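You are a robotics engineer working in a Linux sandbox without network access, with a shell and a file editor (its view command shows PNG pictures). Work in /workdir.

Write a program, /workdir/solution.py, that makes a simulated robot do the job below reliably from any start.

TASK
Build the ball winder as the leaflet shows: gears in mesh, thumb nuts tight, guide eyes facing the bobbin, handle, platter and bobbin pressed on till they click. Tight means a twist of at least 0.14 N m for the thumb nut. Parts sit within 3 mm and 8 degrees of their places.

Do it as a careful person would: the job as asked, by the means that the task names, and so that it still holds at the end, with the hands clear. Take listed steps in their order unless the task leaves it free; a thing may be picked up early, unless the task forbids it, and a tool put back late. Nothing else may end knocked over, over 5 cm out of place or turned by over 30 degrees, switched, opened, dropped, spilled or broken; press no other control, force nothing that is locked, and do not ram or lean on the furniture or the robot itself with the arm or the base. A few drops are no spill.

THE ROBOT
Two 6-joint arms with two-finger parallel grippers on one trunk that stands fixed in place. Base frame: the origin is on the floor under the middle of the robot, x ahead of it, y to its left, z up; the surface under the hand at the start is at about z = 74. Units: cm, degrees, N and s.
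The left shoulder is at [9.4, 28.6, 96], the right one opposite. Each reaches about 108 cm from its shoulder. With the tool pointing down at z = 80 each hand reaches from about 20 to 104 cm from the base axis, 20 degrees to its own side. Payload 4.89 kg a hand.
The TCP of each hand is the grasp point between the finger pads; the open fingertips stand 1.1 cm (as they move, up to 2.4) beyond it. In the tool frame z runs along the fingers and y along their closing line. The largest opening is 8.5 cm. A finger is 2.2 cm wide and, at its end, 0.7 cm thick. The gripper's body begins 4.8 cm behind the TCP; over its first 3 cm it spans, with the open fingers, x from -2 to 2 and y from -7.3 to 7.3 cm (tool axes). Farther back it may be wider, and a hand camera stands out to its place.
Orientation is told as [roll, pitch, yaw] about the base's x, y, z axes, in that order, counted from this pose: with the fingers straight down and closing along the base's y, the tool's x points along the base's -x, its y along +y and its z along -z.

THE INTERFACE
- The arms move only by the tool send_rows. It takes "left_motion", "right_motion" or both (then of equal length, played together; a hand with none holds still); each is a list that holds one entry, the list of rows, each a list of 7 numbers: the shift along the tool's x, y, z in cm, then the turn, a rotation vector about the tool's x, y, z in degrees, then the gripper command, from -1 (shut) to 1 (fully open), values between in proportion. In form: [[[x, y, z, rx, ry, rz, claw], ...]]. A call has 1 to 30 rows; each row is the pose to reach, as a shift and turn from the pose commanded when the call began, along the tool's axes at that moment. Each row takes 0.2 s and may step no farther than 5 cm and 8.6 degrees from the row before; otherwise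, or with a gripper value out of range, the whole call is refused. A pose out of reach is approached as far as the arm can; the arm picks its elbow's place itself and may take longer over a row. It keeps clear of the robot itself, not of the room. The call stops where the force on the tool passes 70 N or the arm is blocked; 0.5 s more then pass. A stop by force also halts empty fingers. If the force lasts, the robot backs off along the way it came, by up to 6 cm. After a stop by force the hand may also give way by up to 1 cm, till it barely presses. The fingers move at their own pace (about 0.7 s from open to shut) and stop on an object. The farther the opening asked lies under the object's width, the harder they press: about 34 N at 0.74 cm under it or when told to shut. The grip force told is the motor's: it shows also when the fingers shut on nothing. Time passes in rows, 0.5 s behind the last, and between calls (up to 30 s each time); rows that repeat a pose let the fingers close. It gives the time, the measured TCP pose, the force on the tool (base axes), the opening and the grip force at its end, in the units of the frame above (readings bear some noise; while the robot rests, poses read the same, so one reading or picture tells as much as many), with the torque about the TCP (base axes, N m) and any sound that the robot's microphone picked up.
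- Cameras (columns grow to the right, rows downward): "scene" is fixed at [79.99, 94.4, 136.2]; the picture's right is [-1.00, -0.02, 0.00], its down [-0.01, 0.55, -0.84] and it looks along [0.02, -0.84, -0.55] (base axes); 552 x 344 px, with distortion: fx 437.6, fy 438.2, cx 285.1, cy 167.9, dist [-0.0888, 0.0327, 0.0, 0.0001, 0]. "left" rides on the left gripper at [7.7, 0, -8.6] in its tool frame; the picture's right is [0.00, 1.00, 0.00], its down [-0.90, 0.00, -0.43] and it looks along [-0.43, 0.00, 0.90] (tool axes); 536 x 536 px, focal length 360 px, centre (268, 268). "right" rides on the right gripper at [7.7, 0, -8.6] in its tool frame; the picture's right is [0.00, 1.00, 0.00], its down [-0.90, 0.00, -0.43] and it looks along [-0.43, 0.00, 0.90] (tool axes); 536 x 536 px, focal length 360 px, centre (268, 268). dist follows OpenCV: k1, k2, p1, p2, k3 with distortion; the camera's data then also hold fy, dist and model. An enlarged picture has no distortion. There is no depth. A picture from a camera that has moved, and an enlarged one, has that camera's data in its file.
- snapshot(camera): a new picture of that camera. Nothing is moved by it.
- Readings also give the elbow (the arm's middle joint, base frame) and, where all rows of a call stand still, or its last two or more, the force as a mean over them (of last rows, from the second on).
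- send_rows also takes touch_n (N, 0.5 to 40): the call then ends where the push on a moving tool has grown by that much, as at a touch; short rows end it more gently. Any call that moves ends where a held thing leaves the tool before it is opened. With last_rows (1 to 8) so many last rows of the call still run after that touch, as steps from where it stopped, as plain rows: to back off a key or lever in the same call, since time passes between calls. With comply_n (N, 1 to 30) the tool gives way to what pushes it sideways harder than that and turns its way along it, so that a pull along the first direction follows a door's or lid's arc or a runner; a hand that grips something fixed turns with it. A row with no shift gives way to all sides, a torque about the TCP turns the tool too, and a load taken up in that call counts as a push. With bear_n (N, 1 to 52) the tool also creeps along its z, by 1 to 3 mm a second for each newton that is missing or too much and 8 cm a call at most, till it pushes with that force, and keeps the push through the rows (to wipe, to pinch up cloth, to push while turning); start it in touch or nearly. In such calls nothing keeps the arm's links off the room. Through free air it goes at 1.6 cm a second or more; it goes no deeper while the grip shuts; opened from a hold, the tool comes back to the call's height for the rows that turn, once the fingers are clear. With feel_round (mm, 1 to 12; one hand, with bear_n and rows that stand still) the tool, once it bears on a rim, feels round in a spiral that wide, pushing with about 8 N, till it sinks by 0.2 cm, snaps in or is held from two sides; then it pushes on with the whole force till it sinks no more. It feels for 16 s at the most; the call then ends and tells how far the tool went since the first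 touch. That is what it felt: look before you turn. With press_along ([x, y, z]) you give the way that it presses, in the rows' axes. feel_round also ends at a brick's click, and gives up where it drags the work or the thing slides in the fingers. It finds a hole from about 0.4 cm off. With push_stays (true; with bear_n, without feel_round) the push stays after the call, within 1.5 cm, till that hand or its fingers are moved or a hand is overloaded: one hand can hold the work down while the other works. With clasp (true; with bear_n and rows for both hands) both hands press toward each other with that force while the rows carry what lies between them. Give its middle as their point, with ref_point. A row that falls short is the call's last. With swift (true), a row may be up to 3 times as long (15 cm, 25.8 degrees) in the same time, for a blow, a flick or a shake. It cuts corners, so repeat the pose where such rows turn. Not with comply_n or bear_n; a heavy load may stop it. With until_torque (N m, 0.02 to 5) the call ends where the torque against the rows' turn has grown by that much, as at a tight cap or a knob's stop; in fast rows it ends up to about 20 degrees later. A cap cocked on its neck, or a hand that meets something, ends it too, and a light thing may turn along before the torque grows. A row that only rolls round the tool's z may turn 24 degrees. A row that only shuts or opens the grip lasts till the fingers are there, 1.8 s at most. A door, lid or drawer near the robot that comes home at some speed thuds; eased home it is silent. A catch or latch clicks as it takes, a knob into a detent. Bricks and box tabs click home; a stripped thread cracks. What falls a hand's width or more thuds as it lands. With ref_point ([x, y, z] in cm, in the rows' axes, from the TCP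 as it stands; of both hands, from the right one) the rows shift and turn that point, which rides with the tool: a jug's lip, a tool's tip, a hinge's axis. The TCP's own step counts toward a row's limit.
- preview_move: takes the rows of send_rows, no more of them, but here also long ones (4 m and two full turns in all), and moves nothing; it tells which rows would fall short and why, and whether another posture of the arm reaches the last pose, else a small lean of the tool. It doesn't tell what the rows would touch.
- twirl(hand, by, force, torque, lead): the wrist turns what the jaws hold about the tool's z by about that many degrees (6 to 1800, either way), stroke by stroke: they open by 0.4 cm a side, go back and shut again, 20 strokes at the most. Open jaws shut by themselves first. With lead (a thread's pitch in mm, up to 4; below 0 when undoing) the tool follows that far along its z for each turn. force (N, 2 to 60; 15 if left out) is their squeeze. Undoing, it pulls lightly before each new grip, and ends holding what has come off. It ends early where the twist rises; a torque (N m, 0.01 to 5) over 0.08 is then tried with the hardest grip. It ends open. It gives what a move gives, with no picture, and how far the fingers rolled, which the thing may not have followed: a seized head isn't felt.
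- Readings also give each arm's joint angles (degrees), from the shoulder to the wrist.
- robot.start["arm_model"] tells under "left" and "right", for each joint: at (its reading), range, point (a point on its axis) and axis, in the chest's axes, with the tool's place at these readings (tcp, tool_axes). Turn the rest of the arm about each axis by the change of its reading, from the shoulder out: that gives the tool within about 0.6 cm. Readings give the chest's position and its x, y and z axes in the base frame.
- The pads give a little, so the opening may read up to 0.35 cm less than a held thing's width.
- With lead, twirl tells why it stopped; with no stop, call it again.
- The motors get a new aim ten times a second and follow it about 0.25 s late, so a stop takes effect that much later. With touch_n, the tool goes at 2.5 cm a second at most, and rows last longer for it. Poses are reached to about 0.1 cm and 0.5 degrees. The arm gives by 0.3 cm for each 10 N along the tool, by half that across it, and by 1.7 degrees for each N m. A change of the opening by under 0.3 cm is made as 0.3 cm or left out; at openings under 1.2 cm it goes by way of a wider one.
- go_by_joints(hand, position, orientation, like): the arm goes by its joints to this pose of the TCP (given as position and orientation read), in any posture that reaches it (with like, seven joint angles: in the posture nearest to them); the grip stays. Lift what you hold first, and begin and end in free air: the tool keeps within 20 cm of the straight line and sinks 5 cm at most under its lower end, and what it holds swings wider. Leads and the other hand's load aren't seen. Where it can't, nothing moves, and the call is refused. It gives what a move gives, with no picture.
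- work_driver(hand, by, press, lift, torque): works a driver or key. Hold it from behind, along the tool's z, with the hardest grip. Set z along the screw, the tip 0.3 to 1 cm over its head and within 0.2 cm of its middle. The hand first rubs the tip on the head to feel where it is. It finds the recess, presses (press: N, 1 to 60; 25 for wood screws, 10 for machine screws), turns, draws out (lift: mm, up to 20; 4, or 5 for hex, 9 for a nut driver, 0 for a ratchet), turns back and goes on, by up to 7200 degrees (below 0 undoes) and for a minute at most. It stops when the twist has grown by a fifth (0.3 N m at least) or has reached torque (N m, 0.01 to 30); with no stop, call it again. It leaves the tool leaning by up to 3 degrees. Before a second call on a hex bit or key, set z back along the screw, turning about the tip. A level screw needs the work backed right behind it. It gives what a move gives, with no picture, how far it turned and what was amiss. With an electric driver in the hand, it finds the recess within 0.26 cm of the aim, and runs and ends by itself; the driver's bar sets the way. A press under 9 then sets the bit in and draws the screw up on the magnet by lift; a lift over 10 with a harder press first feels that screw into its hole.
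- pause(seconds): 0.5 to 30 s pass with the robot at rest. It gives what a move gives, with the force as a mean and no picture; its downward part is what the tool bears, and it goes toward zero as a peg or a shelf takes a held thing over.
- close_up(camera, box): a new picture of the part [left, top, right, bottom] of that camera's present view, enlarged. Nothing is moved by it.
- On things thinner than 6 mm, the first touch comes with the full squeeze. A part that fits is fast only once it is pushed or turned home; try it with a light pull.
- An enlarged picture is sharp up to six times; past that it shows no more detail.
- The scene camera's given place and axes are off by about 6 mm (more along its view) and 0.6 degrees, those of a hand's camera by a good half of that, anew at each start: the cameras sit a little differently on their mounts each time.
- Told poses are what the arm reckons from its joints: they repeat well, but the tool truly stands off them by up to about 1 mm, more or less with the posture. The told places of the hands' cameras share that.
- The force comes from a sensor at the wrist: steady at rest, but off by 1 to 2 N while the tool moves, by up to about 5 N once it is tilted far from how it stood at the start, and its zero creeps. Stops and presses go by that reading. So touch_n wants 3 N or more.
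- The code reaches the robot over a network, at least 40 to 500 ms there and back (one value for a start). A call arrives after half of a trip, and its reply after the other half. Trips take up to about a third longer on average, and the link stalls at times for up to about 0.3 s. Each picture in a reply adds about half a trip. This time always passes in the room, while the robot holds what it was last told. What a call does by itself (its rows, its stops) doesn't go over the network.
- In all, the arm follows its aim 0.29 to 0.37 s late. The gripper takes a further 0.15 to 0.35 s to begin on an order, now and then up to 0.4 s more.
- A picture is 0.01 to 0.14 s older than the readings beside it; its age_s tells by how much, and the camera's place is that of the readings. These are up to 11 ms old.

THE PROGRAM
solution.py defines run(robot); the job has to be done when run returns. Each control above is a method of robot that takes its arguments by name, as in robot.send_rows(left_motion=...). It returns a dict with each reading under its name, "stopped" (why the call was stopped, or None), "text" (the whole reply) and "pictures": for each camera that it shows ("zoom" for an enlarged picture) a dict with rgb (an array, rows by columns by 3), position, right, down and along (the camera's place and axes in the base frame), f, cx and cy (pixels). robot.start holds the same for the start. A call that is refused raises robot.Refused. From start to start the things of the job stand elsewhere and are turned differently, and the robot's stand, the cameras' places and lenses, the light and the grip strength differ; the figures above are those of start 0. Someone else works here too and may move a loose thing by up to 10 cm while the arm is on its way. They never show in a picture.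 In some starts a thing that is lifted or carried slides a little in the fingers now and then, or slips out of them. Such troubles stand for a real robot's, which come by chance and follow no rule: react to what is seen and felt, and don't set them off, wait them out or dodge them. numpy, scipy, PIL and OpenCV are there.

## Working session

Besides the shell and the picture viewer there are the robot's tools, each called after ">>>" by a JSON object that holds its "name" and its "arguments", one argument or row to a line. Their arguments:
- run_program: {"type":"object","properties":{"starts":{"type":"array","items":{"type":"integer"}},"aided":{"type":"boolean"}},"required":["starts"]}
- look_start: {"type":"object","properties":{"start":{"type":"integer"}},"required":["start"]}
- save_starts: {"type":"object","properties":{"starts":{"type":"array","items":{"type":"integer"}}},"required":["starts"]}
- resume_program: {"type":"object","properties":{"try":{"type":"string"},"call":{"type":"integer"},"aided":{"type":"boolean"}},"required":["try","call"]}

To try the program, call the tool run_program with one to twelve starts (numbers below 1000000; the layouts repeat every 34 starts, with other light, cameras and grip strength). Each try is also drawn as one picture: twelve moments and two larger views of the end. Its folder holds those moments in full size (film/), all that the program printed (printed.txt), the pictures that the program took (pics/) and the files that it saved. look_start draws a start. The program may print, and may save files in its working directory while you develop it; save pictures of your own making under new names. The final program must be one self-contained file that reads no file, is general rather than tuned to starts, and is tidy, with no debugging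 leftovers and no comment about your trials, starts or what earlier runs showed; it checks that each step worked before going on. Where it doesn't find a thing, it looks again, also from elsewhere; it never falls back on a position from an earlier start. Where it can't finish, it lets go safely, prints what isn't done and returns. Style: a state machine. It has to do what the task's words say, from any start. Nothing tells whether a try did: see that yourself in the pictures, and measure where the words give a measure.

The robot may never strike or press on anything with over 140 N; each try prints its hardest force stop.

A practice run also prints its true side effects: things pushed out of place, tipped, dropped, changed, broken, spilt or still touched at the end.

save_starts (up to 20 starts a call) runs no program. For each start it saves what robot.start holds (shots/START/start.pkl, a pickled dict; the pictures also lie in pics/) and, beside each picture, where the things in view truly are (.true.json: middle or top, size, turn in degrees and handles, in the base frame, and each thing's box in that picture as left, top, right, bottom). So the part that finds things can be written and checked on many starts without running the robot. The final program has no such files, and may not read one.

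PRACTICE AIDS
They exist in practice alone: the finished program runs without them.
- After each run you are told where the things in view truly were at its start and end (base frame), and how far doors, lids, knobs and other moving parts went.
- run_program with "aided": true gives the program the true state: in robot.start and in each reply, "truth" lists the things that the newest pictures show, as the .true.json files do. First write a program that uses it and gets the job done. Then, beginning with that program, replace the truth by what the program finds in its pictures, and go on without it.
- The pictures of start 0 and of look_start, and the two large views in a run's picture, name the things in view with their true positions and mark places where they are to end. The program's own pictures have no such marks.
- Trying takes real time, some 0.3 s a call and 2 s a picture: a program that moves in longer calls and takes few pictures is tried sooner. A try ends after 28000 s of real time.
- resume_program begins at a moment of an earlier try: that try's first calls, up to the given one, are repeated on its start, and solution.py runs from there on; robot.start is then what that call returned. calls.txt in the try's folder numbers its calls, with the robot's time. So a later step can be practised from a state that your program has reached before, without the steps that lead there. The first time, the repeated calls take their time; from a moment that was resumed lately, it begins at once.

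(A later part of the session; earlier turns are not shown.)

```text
  bobbin   [0.04 0.04] h-44.9 e0.97 f0.95 others [] | [-0.01  0.05 -0.07] p0.0 e0.99 f0.97 | [-0.02  0.05 -0.05] p-0.1 e0.99 f0.97 | 0.1
  tall     [-0.    0.07] h -0.8 e0.90 f0.70 others [(90, 70)] | [-0.13  0.    0.24] p-1.0 e0.95 f0.73 | [-0.18 -0.    0.23] p-0.7 e0.97 f0.84 | 0.1
7 [ 0.29 -0.03  0.04] [84.34 11.46 74.63] -135.07 0.09 0.99 [0.98 0.98 1.04] 0.6
  collar   [-0.01  0.04] h-41.8 e0.83 f0.79 others [(92, 81), (85, 82)] | [ 0.03  0.04 -0.1 ] p-0.4 e0.99 f0.91 | [ 0.04  0.04 -0.12] p-0.1 e0.97 f0.86 | 0.1
  idler    [-0.03  0.08] h -0.0 e0.86 f0.90 others [] | [ 0.1   0.04 -0.12] p-0.1 e0.96 f0.94 | [ 0.09  0.04 -0.11] p-0.1 e0.98 f0.96 | 0.1
  pinion   [0.09 0.02] h  0.1 e0.87 f0.84 others [] | [ 0.1   0.05 -0.08] p-0.5 e0.97 f0.94 | [ 0.08  0.04 -0.06] p-0.5 e0.98 f0.95 | 0.1
  nut      [0.02 0.09] h-45.4 e0.80 f0.71 others [(76, 81)] | [-0.02  0.05 -0.03] p0.2 e0.96 f0.48 | [-0.02  0.05 -0.04] p0.4 e0.97 f0.34 | 0.2
  platter  [-0.01  0.05] h-44.0 e0.66 f0.85 others [] | [ 0.04  0.04 -0.14] p0.8 e1.00 f0.93 | [ 0.04  0.04 -0.14] p0.8 e0.99 f0.92 | 0.1
  bobbin   [0.02 0.09] h-42.2 e1.00 f0.97 others [] | [ 0.03  0.   -0.1 ] p0.0 e1.00 f0.98 | [ 0.03  0.01 -0.08] p-0.2 e1.00 f0.98 | 0.1
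  tall     [-0.    0.08] h -0.1 e0.94 f0.75 others [(60, 16)] | [-0.31  0.02 -0.03] p1.8 e0.91 f0.83 | [-0.11  0.02 -0.05] p0.8 e0.97 f0.90 | 0.1
10 [ 0.35  0.12 -0.04] [84.21 11.97 74.6 ] -135.11 0.08 1.0 [0.98 0.96 1.06] 0.5
  collar   [0.07 0.07] h-42.8 e0.90 f0.80 others [(94, 82), (95, 85)] | [ 0.05 -0.04 -0.15] p-0.2 e0.99 f0.91 | [ 0.05 -0.04 -0.16] p-0.0 e1.00 f0.91 | 0.1
  idler    [0.09 0.02] h -0.2 e0.93 f0.90 others [] | [ 0.11 -0.03 -0.19] p-0.1 e0.94 f0.95 | [ 0.1  -0.03 -0.18] p-0.1 e0.98 f0.95 | 0.1
  pinion   [0.06 0.02] h -0.1 e0.89 f0.83 others [] | [ 0.08 -0.04 -0.14] p-0.5 e0.98 f0.94 | [ 0.06 -0.04 -0.12] p-0.5 e0.98 f0.95 | 0.1
  nut      [0.02 0.01] h-47.0 e0.88 f0.69 others [(74, 81)] | [-0.02 -0.04 -0.05] p0.2 e0.96 f0.48 | [-0.02 -0.04 -0.05] p0.3 e0.97 f0.34 | 0.2
  platter  [0.09 0.05] h-43.4 e0.70 f0.86 others [(41, 49)] | [ 0.06 -0.04 -0.16] p0.8 e0.97 f0.90 | [ 0.07 -0.04 -0.16] p0.8 e0.99 f0.90 | 0.1
  bobbin   [0.07 0.01] h-42.6 e1.00 f0.97 others [] | [ 0.05 -0.   -0.09] p-0.2 e1.00 f0.97 | [ 0.05 -0.   -0.07] p-0.4 e1.00 f0.98 | 0.1
  tall     [-0.04  0.01] h -0.7 e0.98 f0.76 others [] | [-0.42 -0.07 -0.04] p2.4 e0.89 f0.79 | [-0.09 -0.04 -0.06] p0.7 e0.97 f0.89 | 0.2
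11 [ 0.    0.13 -0.73] [84.04 11.83 74.65] -134.42 0.1 1.0 [0.98 0.97 1.04] 0.7
  collar   [-0.04  0.1 ] h-47.7 e0.88 f0.80 others [(93, 83), (92, 84)] | [-0.  0. -0.] p0.0 e0.00 f0.00 | [-0. -0. -0.] p0.0 e0.00 f0.00 | 0.1
  idler    [0.05 0.1 ] h  0.6 e0.97 f0.92 others [] | [ 0.07  0.05 -0.15] p-0.0 e0.96 f0.95 | [ 0.07  0.05 -0.14] p-0.0 e0.99 f0.96 | 0.1
  pinion   [0.02 0.11] h  0.6 e0.90 f0.84 others [] | [ 0.1   0.03 -0.11] p-0.3 e0.97 f0.94 | [ 0.09  0.03 -0.1 ] p-0.3 e0.98 f0.95 | 0.1
  nut      [0.04 0.1 ] h-45.9 e0.85 f0.68 others [(75, 79), (52, 32)] | [-0.03  0.05 -0.04] p0.2 e0.96 f0.51 | [-0.04  0.05 -0.07] p0.3 e0.97 f0.29 | 0.2
  platter  [0.03 0.02] h-43.7 e0.74 f0.84 others [] | [ 0.05  0.05 -0.12] p0.9 e0.97 f0.91 | [ 0.05  0.05 -0.13] p0.8 e0.96 f0.87 | 0.1
  bobbin   [0.07 0.01] h-48.3 e0.97 f0.96 others [] | [ 0.04  0.08 -0.09] p-0.0 e1.00 f0.97 | [0.03 0.06 0.16] p-0.2 e1.00 f0.98 | 0.1
  tall     [0.02 0.08] h  0.9 e0.98 f0.77 others [] | [-0.12 -0.01  0.26] p-1.0 e0.93 f0.79 | [-0.15  0.    0.21] p-0.6 e0.97 f0.89 | 0.1
```

View /tmp/a.png

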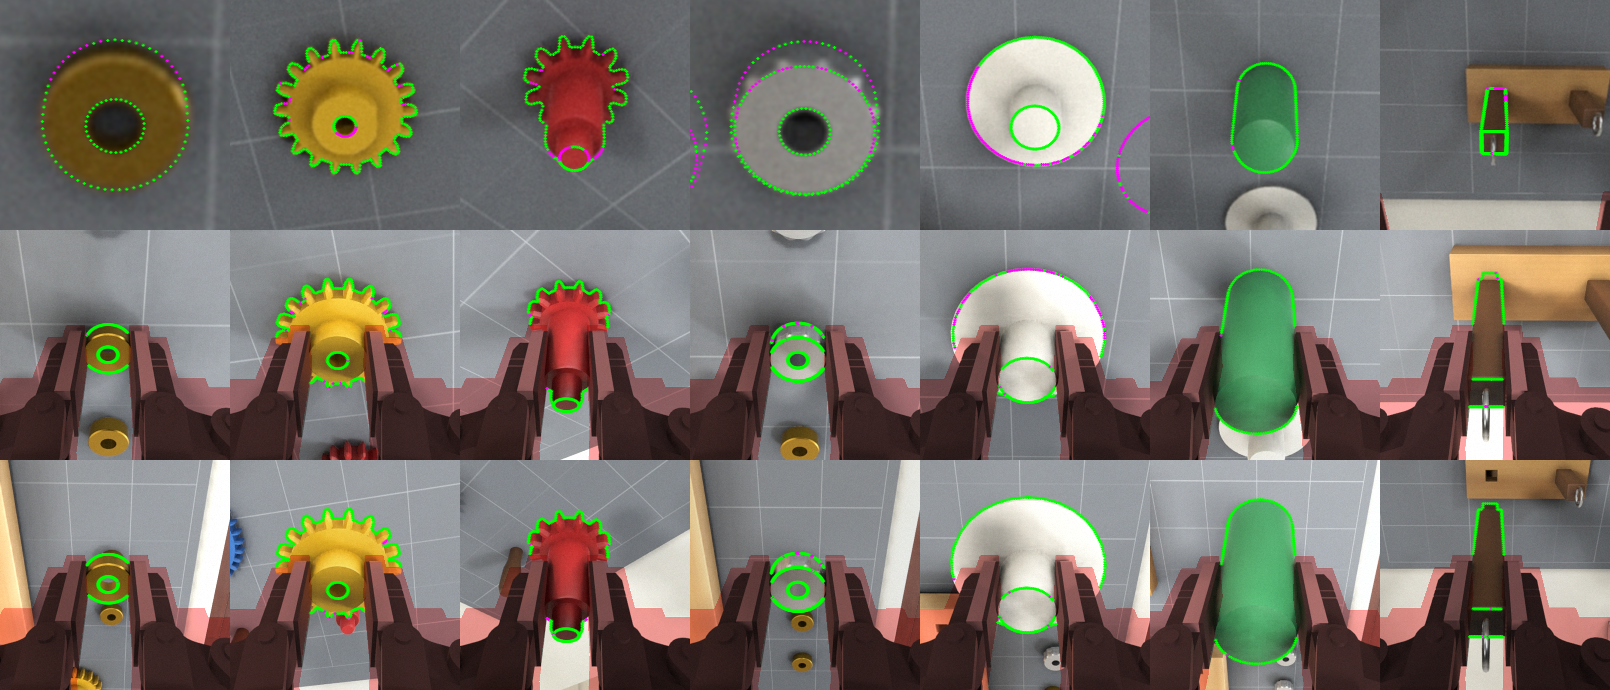

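```bash
cd /workdir && ls && wc -l src/* dev/* && cat src/a_model.py
```

```text
dev
pics
runs
shots
solution.py
src
start0
  246 src/a_model.py
  457 src/b_vision.py
  216 src/c_arm.py
   16 dev/e1.py
   21 dev/e2.py
   34 dev/e3.py
   53 dev/e4.py
   51 dev/e5.py
   36 dev/lib0.py
   25 dev/m1.py
   27 dev/m2.py
    8 dev/m3.py
   20 dev/m4.py
   25 dev/m5.py
    9 dev/mont.py
   45 dev/t1.py
   55 dev/vis0.py
 1344 total
"""Builds the ball winder in the leaflet's order, with one arm and its hand camera.

The camera is first calibrated on the winder's base. Parts are found by colour and measured by
fitting their outlines: where they lie, in the fingers, and once more on their seats.
Units are cm, degrees, N and N m. A part's origin is the middle of its foot, its z points up.
"""
import enum
import itertools
from dataclasses import dataclass, field

import cv2
import numpy as np
from scipy import ndimage
from scipy.optimize import least_squares
from scipy.spatial.transform import Rotation

# --------------------------------------------------------------------------------------------
# Geometry
# --------------------------------------------------------------------------------------------

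UP = np.array([0.0, 0.0, 1.0])


def turn(x=0.0, y=0.0, z=0.0):
    """The matrix of a rotation vector given in degrees."""
    return cv2.Rodrigues(np.radians([float(x), float(y), float(z)]))[0]


def wrap(angle, period=360.0):
    return (angle + period / 2) % period - period / 2


def norm(vector):
    return np.linalg.norm(vector, axis=-1)


def bearing(vector):
    return np.degrees(np.arctan2(vector[1], vector[0]))


def ramp(value, zero, one):
    return np.clip((value - zero) / (one - zero), 0.0, 1.0)


class Pose:
    """A rigid placement; calling it takes points from its own frame to the outer one."""

    def __init__(self, position=(0.0, 0.0, 0.0), rotation=None):
        self.p = np.array(position, float)
        self.R = np.eye(3) if rotation is None else rotation

    def __call__(self, points):
        return np.asarray(points, float) @ self.R.T + self.p

    def __matmul__(self, other):
        return Pose(self(other.p), self.R @ other.R)

    def inverse(self):
        return Pose(-self.p @ self.R, self.R.T)

    def shifted(self, by):
        return Pose(self.p + by, self.R)

    def spun(self, angle):
        return Pose(self.p, self.R @ turn(z=angle))

    @property
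    def axis(self):
        return self.R[:, 2]

    @property
    def heading(self):
        return bearing(self.R[:, 0])

    @property
    def lean(self):
        return np.degrees(np.arccos(np.clip(self.R[2, 2], -1.0, 1.0)))


def circle(radius, z, count=32):
    angles = np.arange(count) * 2 * np.pi / count
    return np.c_[radius * np.cos(angles), radius * np.sin(angles), np.full(count, z)]


def square(side, z):
    return circle(side / np.sqrt(2), z, 4) @ turn(z=45).T


def box(xs, ys, zs):
    return np.array(list(itertools.product(xs, ys, zs)), float)


def slab(length, width, low, high):
    return box((-length / 2, length / 2), (-width / 2, width / 2), (low, high))


def lathe(*profile):
    """A convex turned piece from its (radius, height) pairs."""
    return np.vstack([circle(radius, z) for radius, z in profile])


def toothed_disc(teeth):
    pitch = 0.15 * teeth
    tooth = np.vstack([box((pitch - 0.4, pitch), (-0.17, 0.17), (0.25, 0.75)),
                       box((pitch + 0.24,), (-0.07, 0.07), (0.25, 0.75)),
                       box((pitch - 0.4, pitch + 0.08), (-0.03, 0.03), (0.0, 1.0))])
    disc = lathe((pitch - 0.36, 0.0), (pitch - 0.36, 1.0))
    return [disc] + [tooth @ turn(z=360 * i / teeth).T for i in range(teeth)]


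# --------------------------------------------------------------------------------------------
# The kit
# --------------------------------------------------------------------------------------------

@dataclass(eq=False)
class Kind:
    """The shape of a sort of part, and how it is handled."""
    name: str
    colour: str
    pieces: list                                # convex pieces that show in its colour
    rims: list = field(default_factory=list)    # edges on its ends: (loop, +1 top / -1 foot)
    tenon: list = field(default_factory=list)   # pieces hidden while it stands in a socket
    metal: list = field(default_factory=list)   # bright fittings, not part of the outline
    width: float = 0.0      # between the pads
    neck: tuple = (0, 0)    # the heights between which the pads may lie
    entry: float = 0.0      # how far above its seat it meets its axle, pin or socket
    settles: float = 0.0    # the lean from which it drops back on its foot
    teeth: int = 0
    clicks: bool = False

    def __post_init__(self):
        self.solid = self.pieces + self.tenon + self.metal
        points = np.vstack(self.pieces)
        self.radius = norm(points[:, :2]).max()
        self.height = points[:, 2].max()
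        self.middle = UP * (points[:, 2].min() + self.height) / 2
        self.size = max(2 * self.radius, self.height)


BORE = 0.435
CRANK_PIN = np.array([-3.4, 0.0, 1.0])
EYE_RADIUS, EYE_RISE = 0.72, 0.95
TENON = 1.6


def yarn_guide(name, top, neck):
    return Kind(name, "brown", [slab(1.5, 1.5, TENON, top)], rims=[(square(1.44, top), 1)],
                tenon=[slab(1.0, 1.0, 0.0, TENON)], metal=[slab(1.0, 1.7, top, top + 1.8)],
                width=1.5, neck=(neck, top), entry=TENON)


COLLAR = Kind("thrust collar", "gold", [lathe((1.04, 0), (1.09, 0.05), (1.09, 0.75), (1.04, 0.8))],
              rims=[(circle(BORE, 0.8), 1), (circle(BORE, 0), -1)],
              width=2.15, neck=(0.15, 0.8), entry=4.0, settles=45)
PINION = Kind("spindle pinion", "red",
              toothed_disc(12) + [lathe((1.0, 1.0), (1.0, 4.2)),
                                  lathe((0.6, 4.2), (0.6, 4.95), (0.48, 5.2))],
              rims=[(circle(0.48, 5.2), 1)],
              width=2.0, neck=(1.7, 4.2), entry=3.2, settles=25, teeth=12)
IDLER = Kind("idler gear", "gold", toothed_disc(18) + [lathe((1.3, 1.0), (1.3, 2.2))],
             rims=[(circle(BORE, 2.2), 1), (circle(BORE, 0), -1)],
             width=2.6, neck=(1.15, 2.2), entry=3.2, settles=55, teeth=18)
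CRANK = Kind("crank gear", "blue", toothed_disc(32) + [lathe((1.3, 1.0), (1.3, 2.2))],
             rims=[(circle(BORE, 2.2), 1), (circle(BORE, 0), -1)],
             metal=[lathe((0.3, 0), (0.3, 1.4)) + CRANK_PIN],
             width=2.6, neck=(1.12, 2.2), entry=3.2, settles=55, teeth=32)
NUT = Kind("thumb nut", "pale",
           [lathe((0.9, 0), (0.9, 0.35)), lathe((1.26, 0.38), (1.26, 1.3), (1.19, 1.4))],
           rims=[(circle(BORE, 1.4), 1), (circle(1.19, 1.4), 1),
                 (circle(BORE, 0), -1), (circle(0.9, 0), -1)],
           width=2.6, neck=(0.35, 1.3), entry=0.9, settles=40)
PLATTER = Kind("bobbin platter", "pale",
               [lathe((3.6, 0), (3.6, 0.3)), lathe((1.3, 0.3), (1.3, 2.55), (1.12, 2.9))],
               rims=[(circle(1.12, 2.9), 1)],
               width=2.6, neck=(0.7, 2.55), entry=1.0, settles=55, clicks=True)
HANDLE = Kind("crank handle", "brown",
              [lathe((0.7, 0), (0.7, 1.6)),
               lathe((0.7, 1.6), (0.9, 2.6), (0.9, 4.7), (0.7, 5.25), (0.1, 5.4))],
              width=1.8, neck=(2.7, 4.7), entry=1.4, settles=2, clicks=True)
BOBBIN = Kind("winder bobbin", "green", [lathe((1.97, 0), (1.6, 7.4), (1.42, 7.95), (0.1, 8.2))],
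              width=3.5, neck=(4.3, 7.4), entry=2.6, settles=8, clicks=True)
TALL_GUIDE = yarn_guide("tall yarn guide", 10.4, 6.6)
SHORT_GUIDE = yarn_guide("short yarn guide", 6.4, 3.7)

BASE_TOP = 2.8
AXLES = {"crank": -7.82, "idler": -0.26, "spindle": 4.30}
SOCKETS = {"tall": (12.2, 3.4), "short": (12.2, -3.4)}
BASE = Kind("winder base", "wood", [slab(29, 13, 0.8, BASE_TOP)],
            metal=[lathe((0.4, 0), (0.4, 4.0)) + (x, 0, BASE_TOP) for x in AXLES.values()])
BLOCK = Kind("guide block", "wood", [slab(12, 4.8, 0, 2.0)])
MAT = Kind("project board", "grey", [slab(96, 36, -0.6, 0)])
MAT_LEVEL = 74.6    # a first guess, measured anew in the calibration


@dataclass(eq=False)
class Step:
    """A part and its seat in the frame of the base (the handle's seat rides on the crank)."""
    kind: Kind
    where: str
    seat: Pose


STEPS = [
    *(Step(COLLAR, f"the {name} axle", Pose((x, 0, BASE_TOP))) for name, x in AXLES.items()),
    Step(PINION, "the spindle axle", Pose((AXLES["spindle"], 0, 3.6))),
    Step(IDLER, "the idler axle", Pose((AXLES["idler"], 0, 3.6))),
    Step(CRANK, "the crank axle", Pose((AXLES["crank"], 0, 3.6))),
    Step(NUT, "the crank axle", Pose((AXLES["crank"], 0, 5.87))),
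    Step(NUT, "the idler axle", Pose((AXLES["idler"], 0, 5.87))),
    Step(PLATTER, "the pinion", Pose((AXLES["spindle"], 0, 7.8))),
    Step(HANDLE, "the crank pin", Pose(CRANK_PIN)),
    Step(BOBBIN, "the platter", Pose((AXLES["spindle"], 0, 8.1))),
    Step(TALL_GUIDE, "its socket", Pose((*SOCKETS["tall"], BASE_TOP - TENON))),
    Step(SHORT_GUIDE, "its socket", Pose((*SOCKETS["short"], BASE_TOP - TENON))),
]
MESHES_WITH = {IDLER: PINION, CRANK: IDLER}


@dataclass(eq=False)
class Thing:
    """A part as it was seen."""
    kind: Kind
    pose: Pose
    sunk: bool = False      # its tenon is in a socket
    edges: float = 0.0      # the share of its outline that lay on edges of the pictures
    fill: float = 0.0       # how much more of its colour lay inside the outline than round it

    @property
    def shown(self):
        return self.kind.pieces + ([] if self.sunk else self.kind.tenon)

    @property
    def middle(self):
        return self.pose(self.kind.middle)

    @property
    def score(self):
        return self.edges + 0.5 * self.fill

    @property
    def sure(self):
        return self.edges > 0.62 and self.fill > 0.25

    def at(self, pose):
        return Thing(self.kind, pose, self.sunk)
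```

```bash
cd /workdir && cat src/b_vision.py
```

```text
# --------------------------------------------------------------------------------------------
# Seeing
# --------------------------------------------------------------------------------------------

HUES = {"wood": (20, 48), "gold": (27, 68), "blue": (190, 240), "red": (-25, 12),
        "green": (105, 170), "brown": (10, 27.5)}
UNKNOWN = 0.35      # the colour evidence of a place that is out of sight

# How freely a fit may shift a thing along x, y, z (cm) and turn it about them (degrees).
ON_SUPPORT = np.array([1.0, 1.0, 1e-3, 1e-2, 1e-2, 10.0])
ON_AXLE = np.array([0.05, 0.05, 0.5, 0.5, 0.5, 10.0])
IN_FINGERS = np.array([0.1, 0.1, 0.25, 0.5, 2.0, 10.0])
ANYHOW = np.array([1.0, 1.0, 1.0, 15.0, 15.0, 15.0])


def paint(canvas, points, value=1):
    """Fills the convex hull of some pixel positions."""
    hull = cv2.convexHull(np.round(np.clip(points, -3e4, 3e4) * 16).astype(np.int32))
    cv2.fillConvexPoly(canvas, hull, float(value), shift=4)


def sample(image, pixels, outside=0.0):
    """An image's values at a list or a table of pixel positions."""
    table = np.asarray(pixels, np.float32)
    values = cv2.remap(image, table if table.ndim == 3 else table[None], None, cv2.INTER_LINEAR,
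                       borderMode=cv2.BORDER_CONSTANT, borderValue=outside)
    return values if table.ndim == 3 else values[0]


def grown(mask, pixels):
    size = 2 * int(np.ceil(pixels)) + 1
    return cv2.dilate(mask, cv2.getStructuringElement(cv2.MORPH_ELLIPSE, (size, size)))


class View:
    """A picture, its camera, and the evidence for each part colour in it."""

    def __init__(self, picture, tint, correction=None):
        self.rgb = picture["rgb"].astype(np.float32)
        self.shape = self.rgb.shape[:2]
        u, _, vt = np.linalg.svd(np.array([picture[k] for k in ("right", "down", "along")]).T)
        self.told = Pose(picture["position"], u @ vt)
        self.camera = self.told @ (correction or Pose())
        self.focal = np.array([picture["f"], picture.get("fy") or picture["f"]])
        self.centre = np.array([picture["cx"], picture["cy"]]) - 0.5
        self.distortion = picture.get("dist")
        self.blocked = np.zeros(self.shape, np.float32)
        self.tool = None
        self.balance(tint)

    def balance(self, tint):
        """Makes the mat's colour neutral."""
        smooth = cv2.GaussianBlur(self.rgb, (0, 0), 0.8) / np.float32(tint)
        hue, self.saturation, self.value = cv2.split(cv2.cvtColor(smooth, cv2.COLOR_RGB2HSV))
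        self.hue = (hue + 60) % 360 - 60
        self.cache = {}

    def project(self, points):
        local = (np.asarray(points) - self.camera.p) @ self.camera.R
        flat = local[..., :2] / np.maximum(local[..., 2:], 0.5)
        if self.distortion is not None:
            r2 = np.minimum((flat ** 2).sum(-1, keepdims=True), 2.0)
            flat = flat * (1 + self.distortion[0] * r2 + self.distortion[1] * r2 ** 2)
        return self.centre + self.focal * flat

    def ray(self, pixel):
        direction = self.camera.R @ np.append((pixel - self.centre) / self.focal, 1.0)
        return direction / norm(direction)

    def at_height(self, pixel, z):
        ray = self.ray(pixel)
        return self.camera.p + ray * (z - self.camera.p[2]) / min(ray[2], -0.02)

    def scale(self, point):
        """Pixels per cm at a point."""
        return self.focal[0] / max((point - self.camera.p) @ self.camera.axis, 3.0)

    def sees(self, points):
        return sample(self.blocked, self.project(points), 1.0) < 0.01

    def silhouette(self, pieces, pose):
        mask = np.zeros(self.shape, np.float32)
        for piece in pieces:
            paint(mask, self.project(pose(piece)))
        return mask

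    def evidence(self, kind):
        """For each pixel, from 0 to 1, how much it looks like that kind of part."""
        key = kind if kind.colour == "pale" else kind.colour
        if key not in self.cache:
            self.cache[key] = np.where(self.blocked > 0, UNKNOWN,
                                       self.likeness(kind)).astype(np.float32)
        return self.cache[key]

    def likeness(self, kind):
        hue, saturation, value = self.hue, self.saturation, self.value
        if kind.colour == "pale":
            brighter = ramp(value / self.surround(value, kind, 35), 1.05, 1.25)
            on_colour = ramp(self.surround(saturation, kind, 65), 0.25, 0.35)
            return ramp(saturation, 0.32, 0.2) * np.maximum(brighter, on_colour)
        if kind.colour == "grey":
            return ramp(saturation, 0.085, 0.055) * ramp(value, 240, 220)
        low, high = HUES[kind.colour]
        like = ramp(hue, low - 2, low + 2) * ramp(hue, high + 2, high - 2)
        like *= ramp(saturation, 0.2, 0.33) * ramp(value, 12, 30)
        if kind.colour == "gold":
            like *= ramp(saturation + 0.03 * (hue - 32), 0.62, 0.78)
        return like

    def surround(self, channel, kind, percentile):
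        """A channel's level in a neighbourhood well wider than the part."""
        ahead = self.at_height(self.centre - (0, 0.15 * self.focal[1]), MAT_LEVEL + 3)
        cell = np.clip(2.6 * kind.size * self.scale(ahead) / 15, 2, 40)
        small = cv2.resize(channel, None, fx=1 / cell, fy=1 / cell, interpolation=cv2.INTER_AREA)
        hidden = cv2.resize(self.blocked, small.shape[::-1], interpolation=cv2.INTER_AREA) > 0.2
        nearest = ndimage.distance_transform_edt(hidden, return_indices=True)[1]
        level = ndimage.percentile_filter(small[tuple(nearest)], percentile, 15)
        return cv2.resize(level, self.shape[::-1]) + 1e-3


def along_loop(view, loop, spacing):
    """Evenly spaced points on a closed line, with its normals in the picture."""
    pixels = view.project(loop)
    sides = np.roll(pixels, -1, 0) - pixels
    lengths = norm(sides) + 1e-9
    ends = np.cumsum(lengths)
    marks = np.arange(spacing / 2, ends[-1], spacing)
    side = np.searchsorted(ends, marks)
    rest = ((ends[side] - marks) / lengths[side])[:, None]
    points = loop[side] * rest + np.roll(loop, -1, 0)[side] * (1 - rest)
    return points, np.c_[sides[side, 1], -sides[side, 0]] / lengths[side, None]


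def outline(view, thing):
    """A thing's visible edge points, their outward normals, and which lie on its silhouette."""
    spacing = max(2.0, min(thing.kind.size, 8.0) * view.scale(thing.middle) / 70)
    runs = []
    for piece in map(thing.pose, thing.shown):
        hull = cv2.convexHull(view.project(piece).astype(np.float32), returnPoints=False)
        runs.append(along_loop(view, piece[hull[:, 0]], spacing))
    count = sum(len(points) for points, _ in runs)
    for loop, side in thing.kind.rims:
        sight = view.camera.p - thing.pose(loop[0])
        if side * thing.pose.axis @ sight > 0.25 * norm(sight):
            runs.append(along_loop(view, thing.pose(loop), 0.7 * spacing))
    points, normals = (np.vstack(column) for column in zip(*runs))
    outer = np.arange(len(points)) < count
    if not len(points):
        return points, normals, outer
    pixels = view.project(points)
    keep = ~outer | (sample(view.silhouette(thing.shown, thing.pose), pixels + 2 * normals) < 0.3)
    for side in (-2.5, 2.5):
        keep &= sample(view.blocked, pixels + side * normals, 1.0) < 0.01
    return points[keep], normals[keep], outer[keep]


def match_edges(view, thing, reach):
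    """For each outline point, the offset in pixels of the likeliest edge (nan where none is)."""
    points, normals, outer = outline(view, thing)
    if not len(points):
        return points, normals, np.zeros(0)
    steps = np.arange(-np.ceil(reach) - 3, np.ceil(reach) + 3.1, 0.5)
    pixels = view.project(points)[:, None] + steps[:, None] * normals[:, None]
    aside = (normals[:, ::-1] * (1, -1))[:, None]
    profile = sum(sample(view.rgb, pixels + k * aside) for k in (-1, 0, 1)) / 3
    slope = ndimage.gaussian_filter1d(profile, 1.5, axis=1, order=1)
    grey = slope.mean(2)
    strength = np.sqrt(grey ** 2 + 9 * ((slope - grey[..., None]) ** 2).mean(2))
    strength *= ndimage.maximum_filter1d(sample(view.blocked, pixels, 1.0), 7, axis=1) < 0.01
    before, after = np.roll(strength, 1, 1), np.roll(strength, -1, 1)
    merit = np.sqrt(strength) * (strength >= np.maximum(before, after)) * (strength > 0.9)
    merit *= np.exp(-0.5 * (steps / reach) ** 2) * (abs(steps) <= reach)
    if thing.kind.colour != "pale":
        colour = sample(view.evidence(thing.kind), pixels)
        fall = np.roll(colour, 5, 1) - np.roll(colour, -5, 1)
        merit[outer] *= 0.4 + np.clip(fall[outer], -0.3, 1.0)
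    best = np.arange(len(points)), merit.argmax(1)
    bend = np.minimum(before[best] - 2 * strength[best] + after[best], -1e-6)
    offsets = steps[best[1]] + 0.5 * np.clip((before[best] - after[best]) / (2 * bend), -1, 1)
    return points, normals, np.where(merit[best] > 0, offsets, np.nan)


def judged(views, thing):
    """Scores how well a thing's outline and colour agree with the pictures."""
    hits, fills = [], []
    for view in views:
        scale = view.scale(thing.middle)
        offsets = match_edges(view, thing, max(2.5, 0.08 * scale))[2]
        inside = view.silhouette(thing.shown, thing.pose)
        around = (grown(inside, max(3, 0.3 * scale)) > inside) & (view.blocked == 0)
        inside = (inside > 0) & (view.blocked == 0)
        if len(offsets) >= 16 and inside.any() and around.any():
            colour = view.evidence(thing.kind)
            hits.append(abs(offsets) < max(0.9, 0.045 * scale))
            fills.append(colour[inside].mean() - colour[around].mean())
    if hits:
        thing.edges, thing.fill = np.concatenate(hits).mean(), np.mean(fills)
    return thing


def nudged(pose, pivot, frame, change):
    """A pose shifted along and turned about the axes of a frame."""
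    rotation = turn(*(frame @ change[3:]))
    return Pose(pivot + frame @ change[:3] + rotation @ (pose.p - pivot), rotation @ pose.R)


def with_teeth_aligned(views, thing):
    """Spins a gear, by less than half a tooth, to where the pictures show its teeth."""
    teeth = thing.kind.teeth
    ring = thing.pose(circle(0.15 * teeth + 0.12, 0.5, 16 * teeth))
    total = 0j
    for view in views:
        colour = sample(view.evidence(thing.kind), view.project(ring)).reshape(teeth, 16)
        whole = view.sees(ring).reshape(teeth, 16).all(1)
        total += (colour[whole] * np.exp(2j * np.pi * np.arange(16) / 16)).sum()
    return thing.at(thing.pose.spun(np.degrees(np.angle(total)) / teeth))


def fit(views, thing, freedom, frame=np.eye(3), reach=0.3):
    """Draws a thing's outline onto the edges of the pictures, and scores the result."""
    if thing.kind.teeth:
        thing = with_teeth_aligned(views, thing)
    first, pivot, change = thing.pose, thing.middle, np.zeros(6)
    for search in np.geomspace(reach, 0.07, 5):
        rows, gaps = [], []
        for view in views:
            scale = view.scale(pivot)
            points, normals, offsets = match_edges(view, thing, max(2.0, search * scale))
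            found = ~np.isnan(offsets)
            points, normals = points[found], normals[found]
            motions = [*frame.T, *(np.radians(np.cross(axis, points - pivot)) for axis in frame.T)]
            pixels = view.project(points)
            rows.append(np.array([((view.project(points + 0.01 * motion) - pixels) * normals).sum(1)
                                  for motion in motions]).T * 100 / scale)
            gaps.append(offsets[found] / scale)
        rows, gaps = np.vstack(rows), np.concatenate(gaps)
        if len(gaps) < 10:
            break
        step = np.zeros(6)
        for _ in range(4):
            weights = 4e4 / len(gaps) / (1 + ((gaps - rows @ step) / (0.4 * search)) ** 2)
            step = np.linalg.solve(rows.T * weights @ rows + np.diag(freedom ** -2.0),
                                   rows.T * weights @ gaps - change / freedom ** 2)
        change += step
        thing = thing.at(nudged(first, pivot, frame, change))
    return judged(views, thing)


class Window:
    """The colour evidence round a place, in which silhouettes are slid to their best match."""

    def __init__(self, view, evidence, kind, place, reach):
        self.view = view
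        self.step = max(1.0, view.scale(place) * min(0.2, kind.size / 24))
        half = (0.75 * kind.size + reach + 0.6) * view.scale(place) / self.step
        self.corner = view.project(place) - int(half) * self.step
        cells = np.arange(2 * int(half) + 1) * self.step
        self.patch = sample(cv2.GaussianBlur(evidence, (0, 0), 0.4 * self.step),
                            np.dstack(np.meshgrid(cells, cells)) + self.corner, UNKNOWN)

    def match(self, thing):
        """The best contrast that the thing's silhouette finds, and the pixel of its middle."""
        pieces = [self.view.project(thing.pose(piece)) / self.step for piece in thing.shown]
        low = np.vstack(pieces).min(0) - 3
        size = np.ceil(np.vstack(pieces).max(0) + 4 - low).astype(int)
        inside = np.zeros(np.minimum(size[::-1], self.patch.shape), np.float32)
        for piece in pieces:
            paint(inside, piece - low)
        around = grown(inside, 2) - inside
        stencil = inside / max(inside.sum(), 1) - around / max(around.sum(), 1)
        _, contrast, _, at = cv2.minMaxLoc(cv2.matchTemplate(self.patch, stencil, cv2.TM_CCORR))
        return contrast, self.view.project(thing.middle) + self.corner + (at - low) * self.step


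def with_eye_aligned(views, thing):
    """Spins a yarn guide by a quarter turn if need be, so that its eye looks along its x."""
    ring = circle(EYE_RADIUS, 0) @ turn(y=90).T + UP * (thing.kind.height + EYE_RISE)

    def glint(pose):
        total = 0.0
        for view in views:
            width = max(1.0, 0.1 * view.scale(thing.middle))
            contrast = grown(view.value, width) + grown(-view.value, width)
            total += np.sqrt(sample(contrast * (1 - view.blocked), view.project(pose(ring)))).mean()
        return total

    thing.pose = max(thing.pose, thing.pose.spun(90), key=glint)
    return thing


def with_pin_aligned(views, thing):
    """Spins the crank gear by whole teeth to where the pictures show its pin."""
    tip = CRANK_PIN + np.vstack([circle(0.12, z, 6) for z in (1.1, 1.25, 1.4)])
    face = [circle(4.4, 1.0)]
    bare = [(1 - view.evidence(CRANK)) * view.silhouette(face, thing.pose) * (1 - view.blocked)
            for view in views]
    poses = [thing.pose.spun(360 * i / CRANK.teeth) for i in range(CRANK.teeth)]
    marks = [sum(sample(image, view.project(pose(tip))).mean() for view, image in zip(views, bare))
             for pose in poses]
    if max(marks) > 0.25:
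        thing.pose = poses[int(np.argmax(marks))]
    return thing


def with_details(views, thing):
    if thing.kind.tenon:
        return with_eye_aligned(views, thing)
    return with_pin_aligned(views, thing) if thing.kind is CRANK else thing


def track(view, thing, reach, spins=(0,)):
    """Finds a thing again near its place, at the same height and lean."""
    window = Window(view, view.evidence(thing.kind), thing.kind, thing.middle, reach)
    fits = []
    for spin in spins:
        guess = thing.at(thing.pose.spun(spin))
        for _ in range(2):
            place = view.at_height(window.match(guess)[1], guess.middle[2])
            guess = guess.at(guess.pose.shifted(place - guess.middle))
        fits.append(fit([view], guess, ON_SUPPORT))
    return max(fits, key=lambda found: found.score)


def unexplained(view, kind, known):
    """A kind's colour evidence without the known things that have the same colour."""
    evidence = view.evidence(kind).copy()
    for thing in known:
        alike = thing.kind.colour == kind.colour
        pieces = thing.kind.solid if alike else thing.kind.metal if kind.colour == "pale" else []
        if pieces:
            evidence[grown(view.silhouette(pieces, thing.pose), 2) > 0] = 0.0
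    return evidence


def patches(view, kind, evidence, z):
    """The places, at height z, of patches of a kind's colour that are about its size."""
    mask = cv2.morphologyEx((evidence > 0.5).astype(np.uint8), cv2.MORPH_OPEN, np.ones((3, 3)))
    _, _, stats, centres = cv2.connectedComponentsWithStats(mask)
    least = 0.3 * kind.radius * min(2 * kind.radius, kind.height)
    for area, centre in zip(stats[1:, cv2.CC_STAT_AREA], centres[1:]):
        place = view.at_height(centre, z)
        if view.ray(centre)[2] < -0.3 and least < area / view.scale(place) ** 2 < 3 * kind.size ** 2:
            yield place


def attitudes(kind):
    """Rotations that cover every way in which a part may have come to rest."""
    for lean in range(0, 91 if kind is COLLAR else 181, 15):
        count = max(1, round(24 * np.sin(np.radians(lean))))
        for heading in np.arange(count) * 360 / count:
            for spin in (0, 22, 45, 67) if kind.tenon and lean < 20 else (0,):
                yield turn(z=heading) @ turn(y=lean) @ turn(z=spin)


def crossing(views, pixels):
    """The point nearest to the rays through one pixel of each view, and their mean miss."""
    across = [np.eye(3) - np.outer(view.ray(pixel), view.ray(pixel))
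              for view, pixel in zip(views, pixels)]
    pulls = [matrix @ view.camera.p for matrix, view in zip(across, views)]
    point = np.linalg.lstsq(sum(across), sum(pulls), rcond=None)[0]
    return point, np.mean([norm(matrix @ point - pull) for matrix, pull in zip(across, pulls)])


def fit_anyhow(views, kind, place, known):
    """The pose of a part that may lie or lean in any way, from several views of its place."""
    windows = [Window(view, unexplained(view, kind, known), kind, place, 2.5) for view in views]
    guesses = []
    for rotation in attitudes(kind):
        guess = Thing(kind, Pose(place - rotation @ kind.middle, rotation))
        for _ in range(2):
            contrasts, pixels = zip(*(window.match(guess) for window in windows))
            middle, miss = crossing(views, pixels)
            guess = guess.at(guess.pose.shifted(np.clip(middle - guess.middle, -5, 5)))
        guesses.append((np.mean(contrasts) - 0.3 * miss, guess))
    guesses.sort(key=lambda pair: -pair[0])
    varied = []
    for _, guess in guesses:
        if len(varied) < 4 or all(guess.pose.axis @ other.pose.axis < 0.9 for other in varied):
            varied.append(guess)
    fits = [fit(views, fit(views, guess, ANYHOW, reach=0.4), ANYHOW) for guess in varied[:12]]
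    return with_details(views, max(fits, key=lambda found: found.score))


def find_slab(views, kind, level, apart_from=None):
    """Finds the base, the block or the mat in a plan of the table drawn from the pictures."""
    cell = 1.0 if kind is MAT else 0.5
    xs, ys = np.meshgrid(np.arange(10, 150, cell), np.arange(-80, 90, cell))
    ground = np.dstack([xs, ys, np.full(xs.shape, level + kind.height)])
    seen = [view.sees(ground) for view in views]
    votes = sum(sample(view.evidence(kind), view.project(ground)) * mask
                for view, mask in zip(views, seen))
    plan = np.where(sum(seen) > 0, votes / np.maximum(sum(seen), 1), UNKNOWN).astype(np.float32)
    if apart_from is not None:
        plan[covers(apart_from, ground, 1.5)] = 0.0
    best, half = Thing(kind, Pose()), int(kind.radius / cell) + 5
    for heading in range(0, 180, 2):
        inside = np.zeros((2 * half + 1,) * 2, np.float32)
        paint(inside, (kind.pieces[0] @ turn(z=heading).T)[:, :2] / cell + half)
        around = grown(inside, 3) - inside
        response = cv2.filter2D(plan, -1, inside / inside.sum() - around / around.sum())
        _, contrast, _, (column, row) = cv2.minMaxLoc(response)
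        if contrast > best.fill:
            pose = Pose((xs[row, column], ys[row, column], level), turn(z=heading))
            best = Thing(kind, pose, fill=contrast)
    return best if best.fill > 0.3 else None


def covers(thing, points, margin=0.0):
    """Whether points lie over a slab."""
    extent = thing.kind.pieces[0].max(0)[:2] + margin
    return (abs(thing.pose.inverse()(points)[..., :2]) < extent).all(-1)


def with_sockets_aligned(views, base):
    """Turns the base end for end if its dark sockets show at the other end."""
    holes = np.vstack([circle(0.25, BASE_TOP, 8) + (x, y, 0) for x, y in SOCKETS.values()])

    def light(pose):
        values = [sample(view.value, view.project(pose(holes)))[view.sees(pose(holes))]
                  for view in views]
        return np.concatenate(values + [[255.0]]).mean()

    base.pose = min(base.pose, base.pose.spun(180), key=light)
    return base


def calibrate(views, base):
    """The camera's true seat on the hand and the base's pose that explain all views together.

    Returns the camera's correction, the base and the typical misfit in pixels.
    """
    def unpack(x):
        return Pose(x[:3], turn(*x[3:6])), base.at(base.pose.shifted(x[6:9]).spun(x[9]))

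    def misfit(x):
        correction, placed = unpack(x)
        gaps = [x[:6] * 2.0]
        for view, (points, normals, targets) in zip(views, matches):
            view.camera = view.told @ correction
            gaps.append(((view.project(placed.pose(points)) - targets) * normals).sum(1))
        return np.concatenate(gaps)

    loose = np.array([1.0, 1.0, 1.0, 1.0, 1.0, 3.0])
    sights = [fit([view], fit([view], base, loose, reach=2.0), loose) for view in views]
    x = np.zeros(10)
    for _ in range(3):
        matches = []
        for view, sight in zip(views, sights):
            points, normals, offsets = match_edges(view, sight, 2.5)
            found = ~np.isnan(offsets)
            targets = view.project(points) + offsets[:, None] * normals
            matches.append((sight.pose.inverse()(points[found]), normals[found], targets[found]))
        x = least_squares(misfit, x, loss="soft_l1", f_scale=0.4).x
        sights = [unpack(x)[1]] * len(views)
    return (*unpack(x), np.median(abs(misfit(x))))
```

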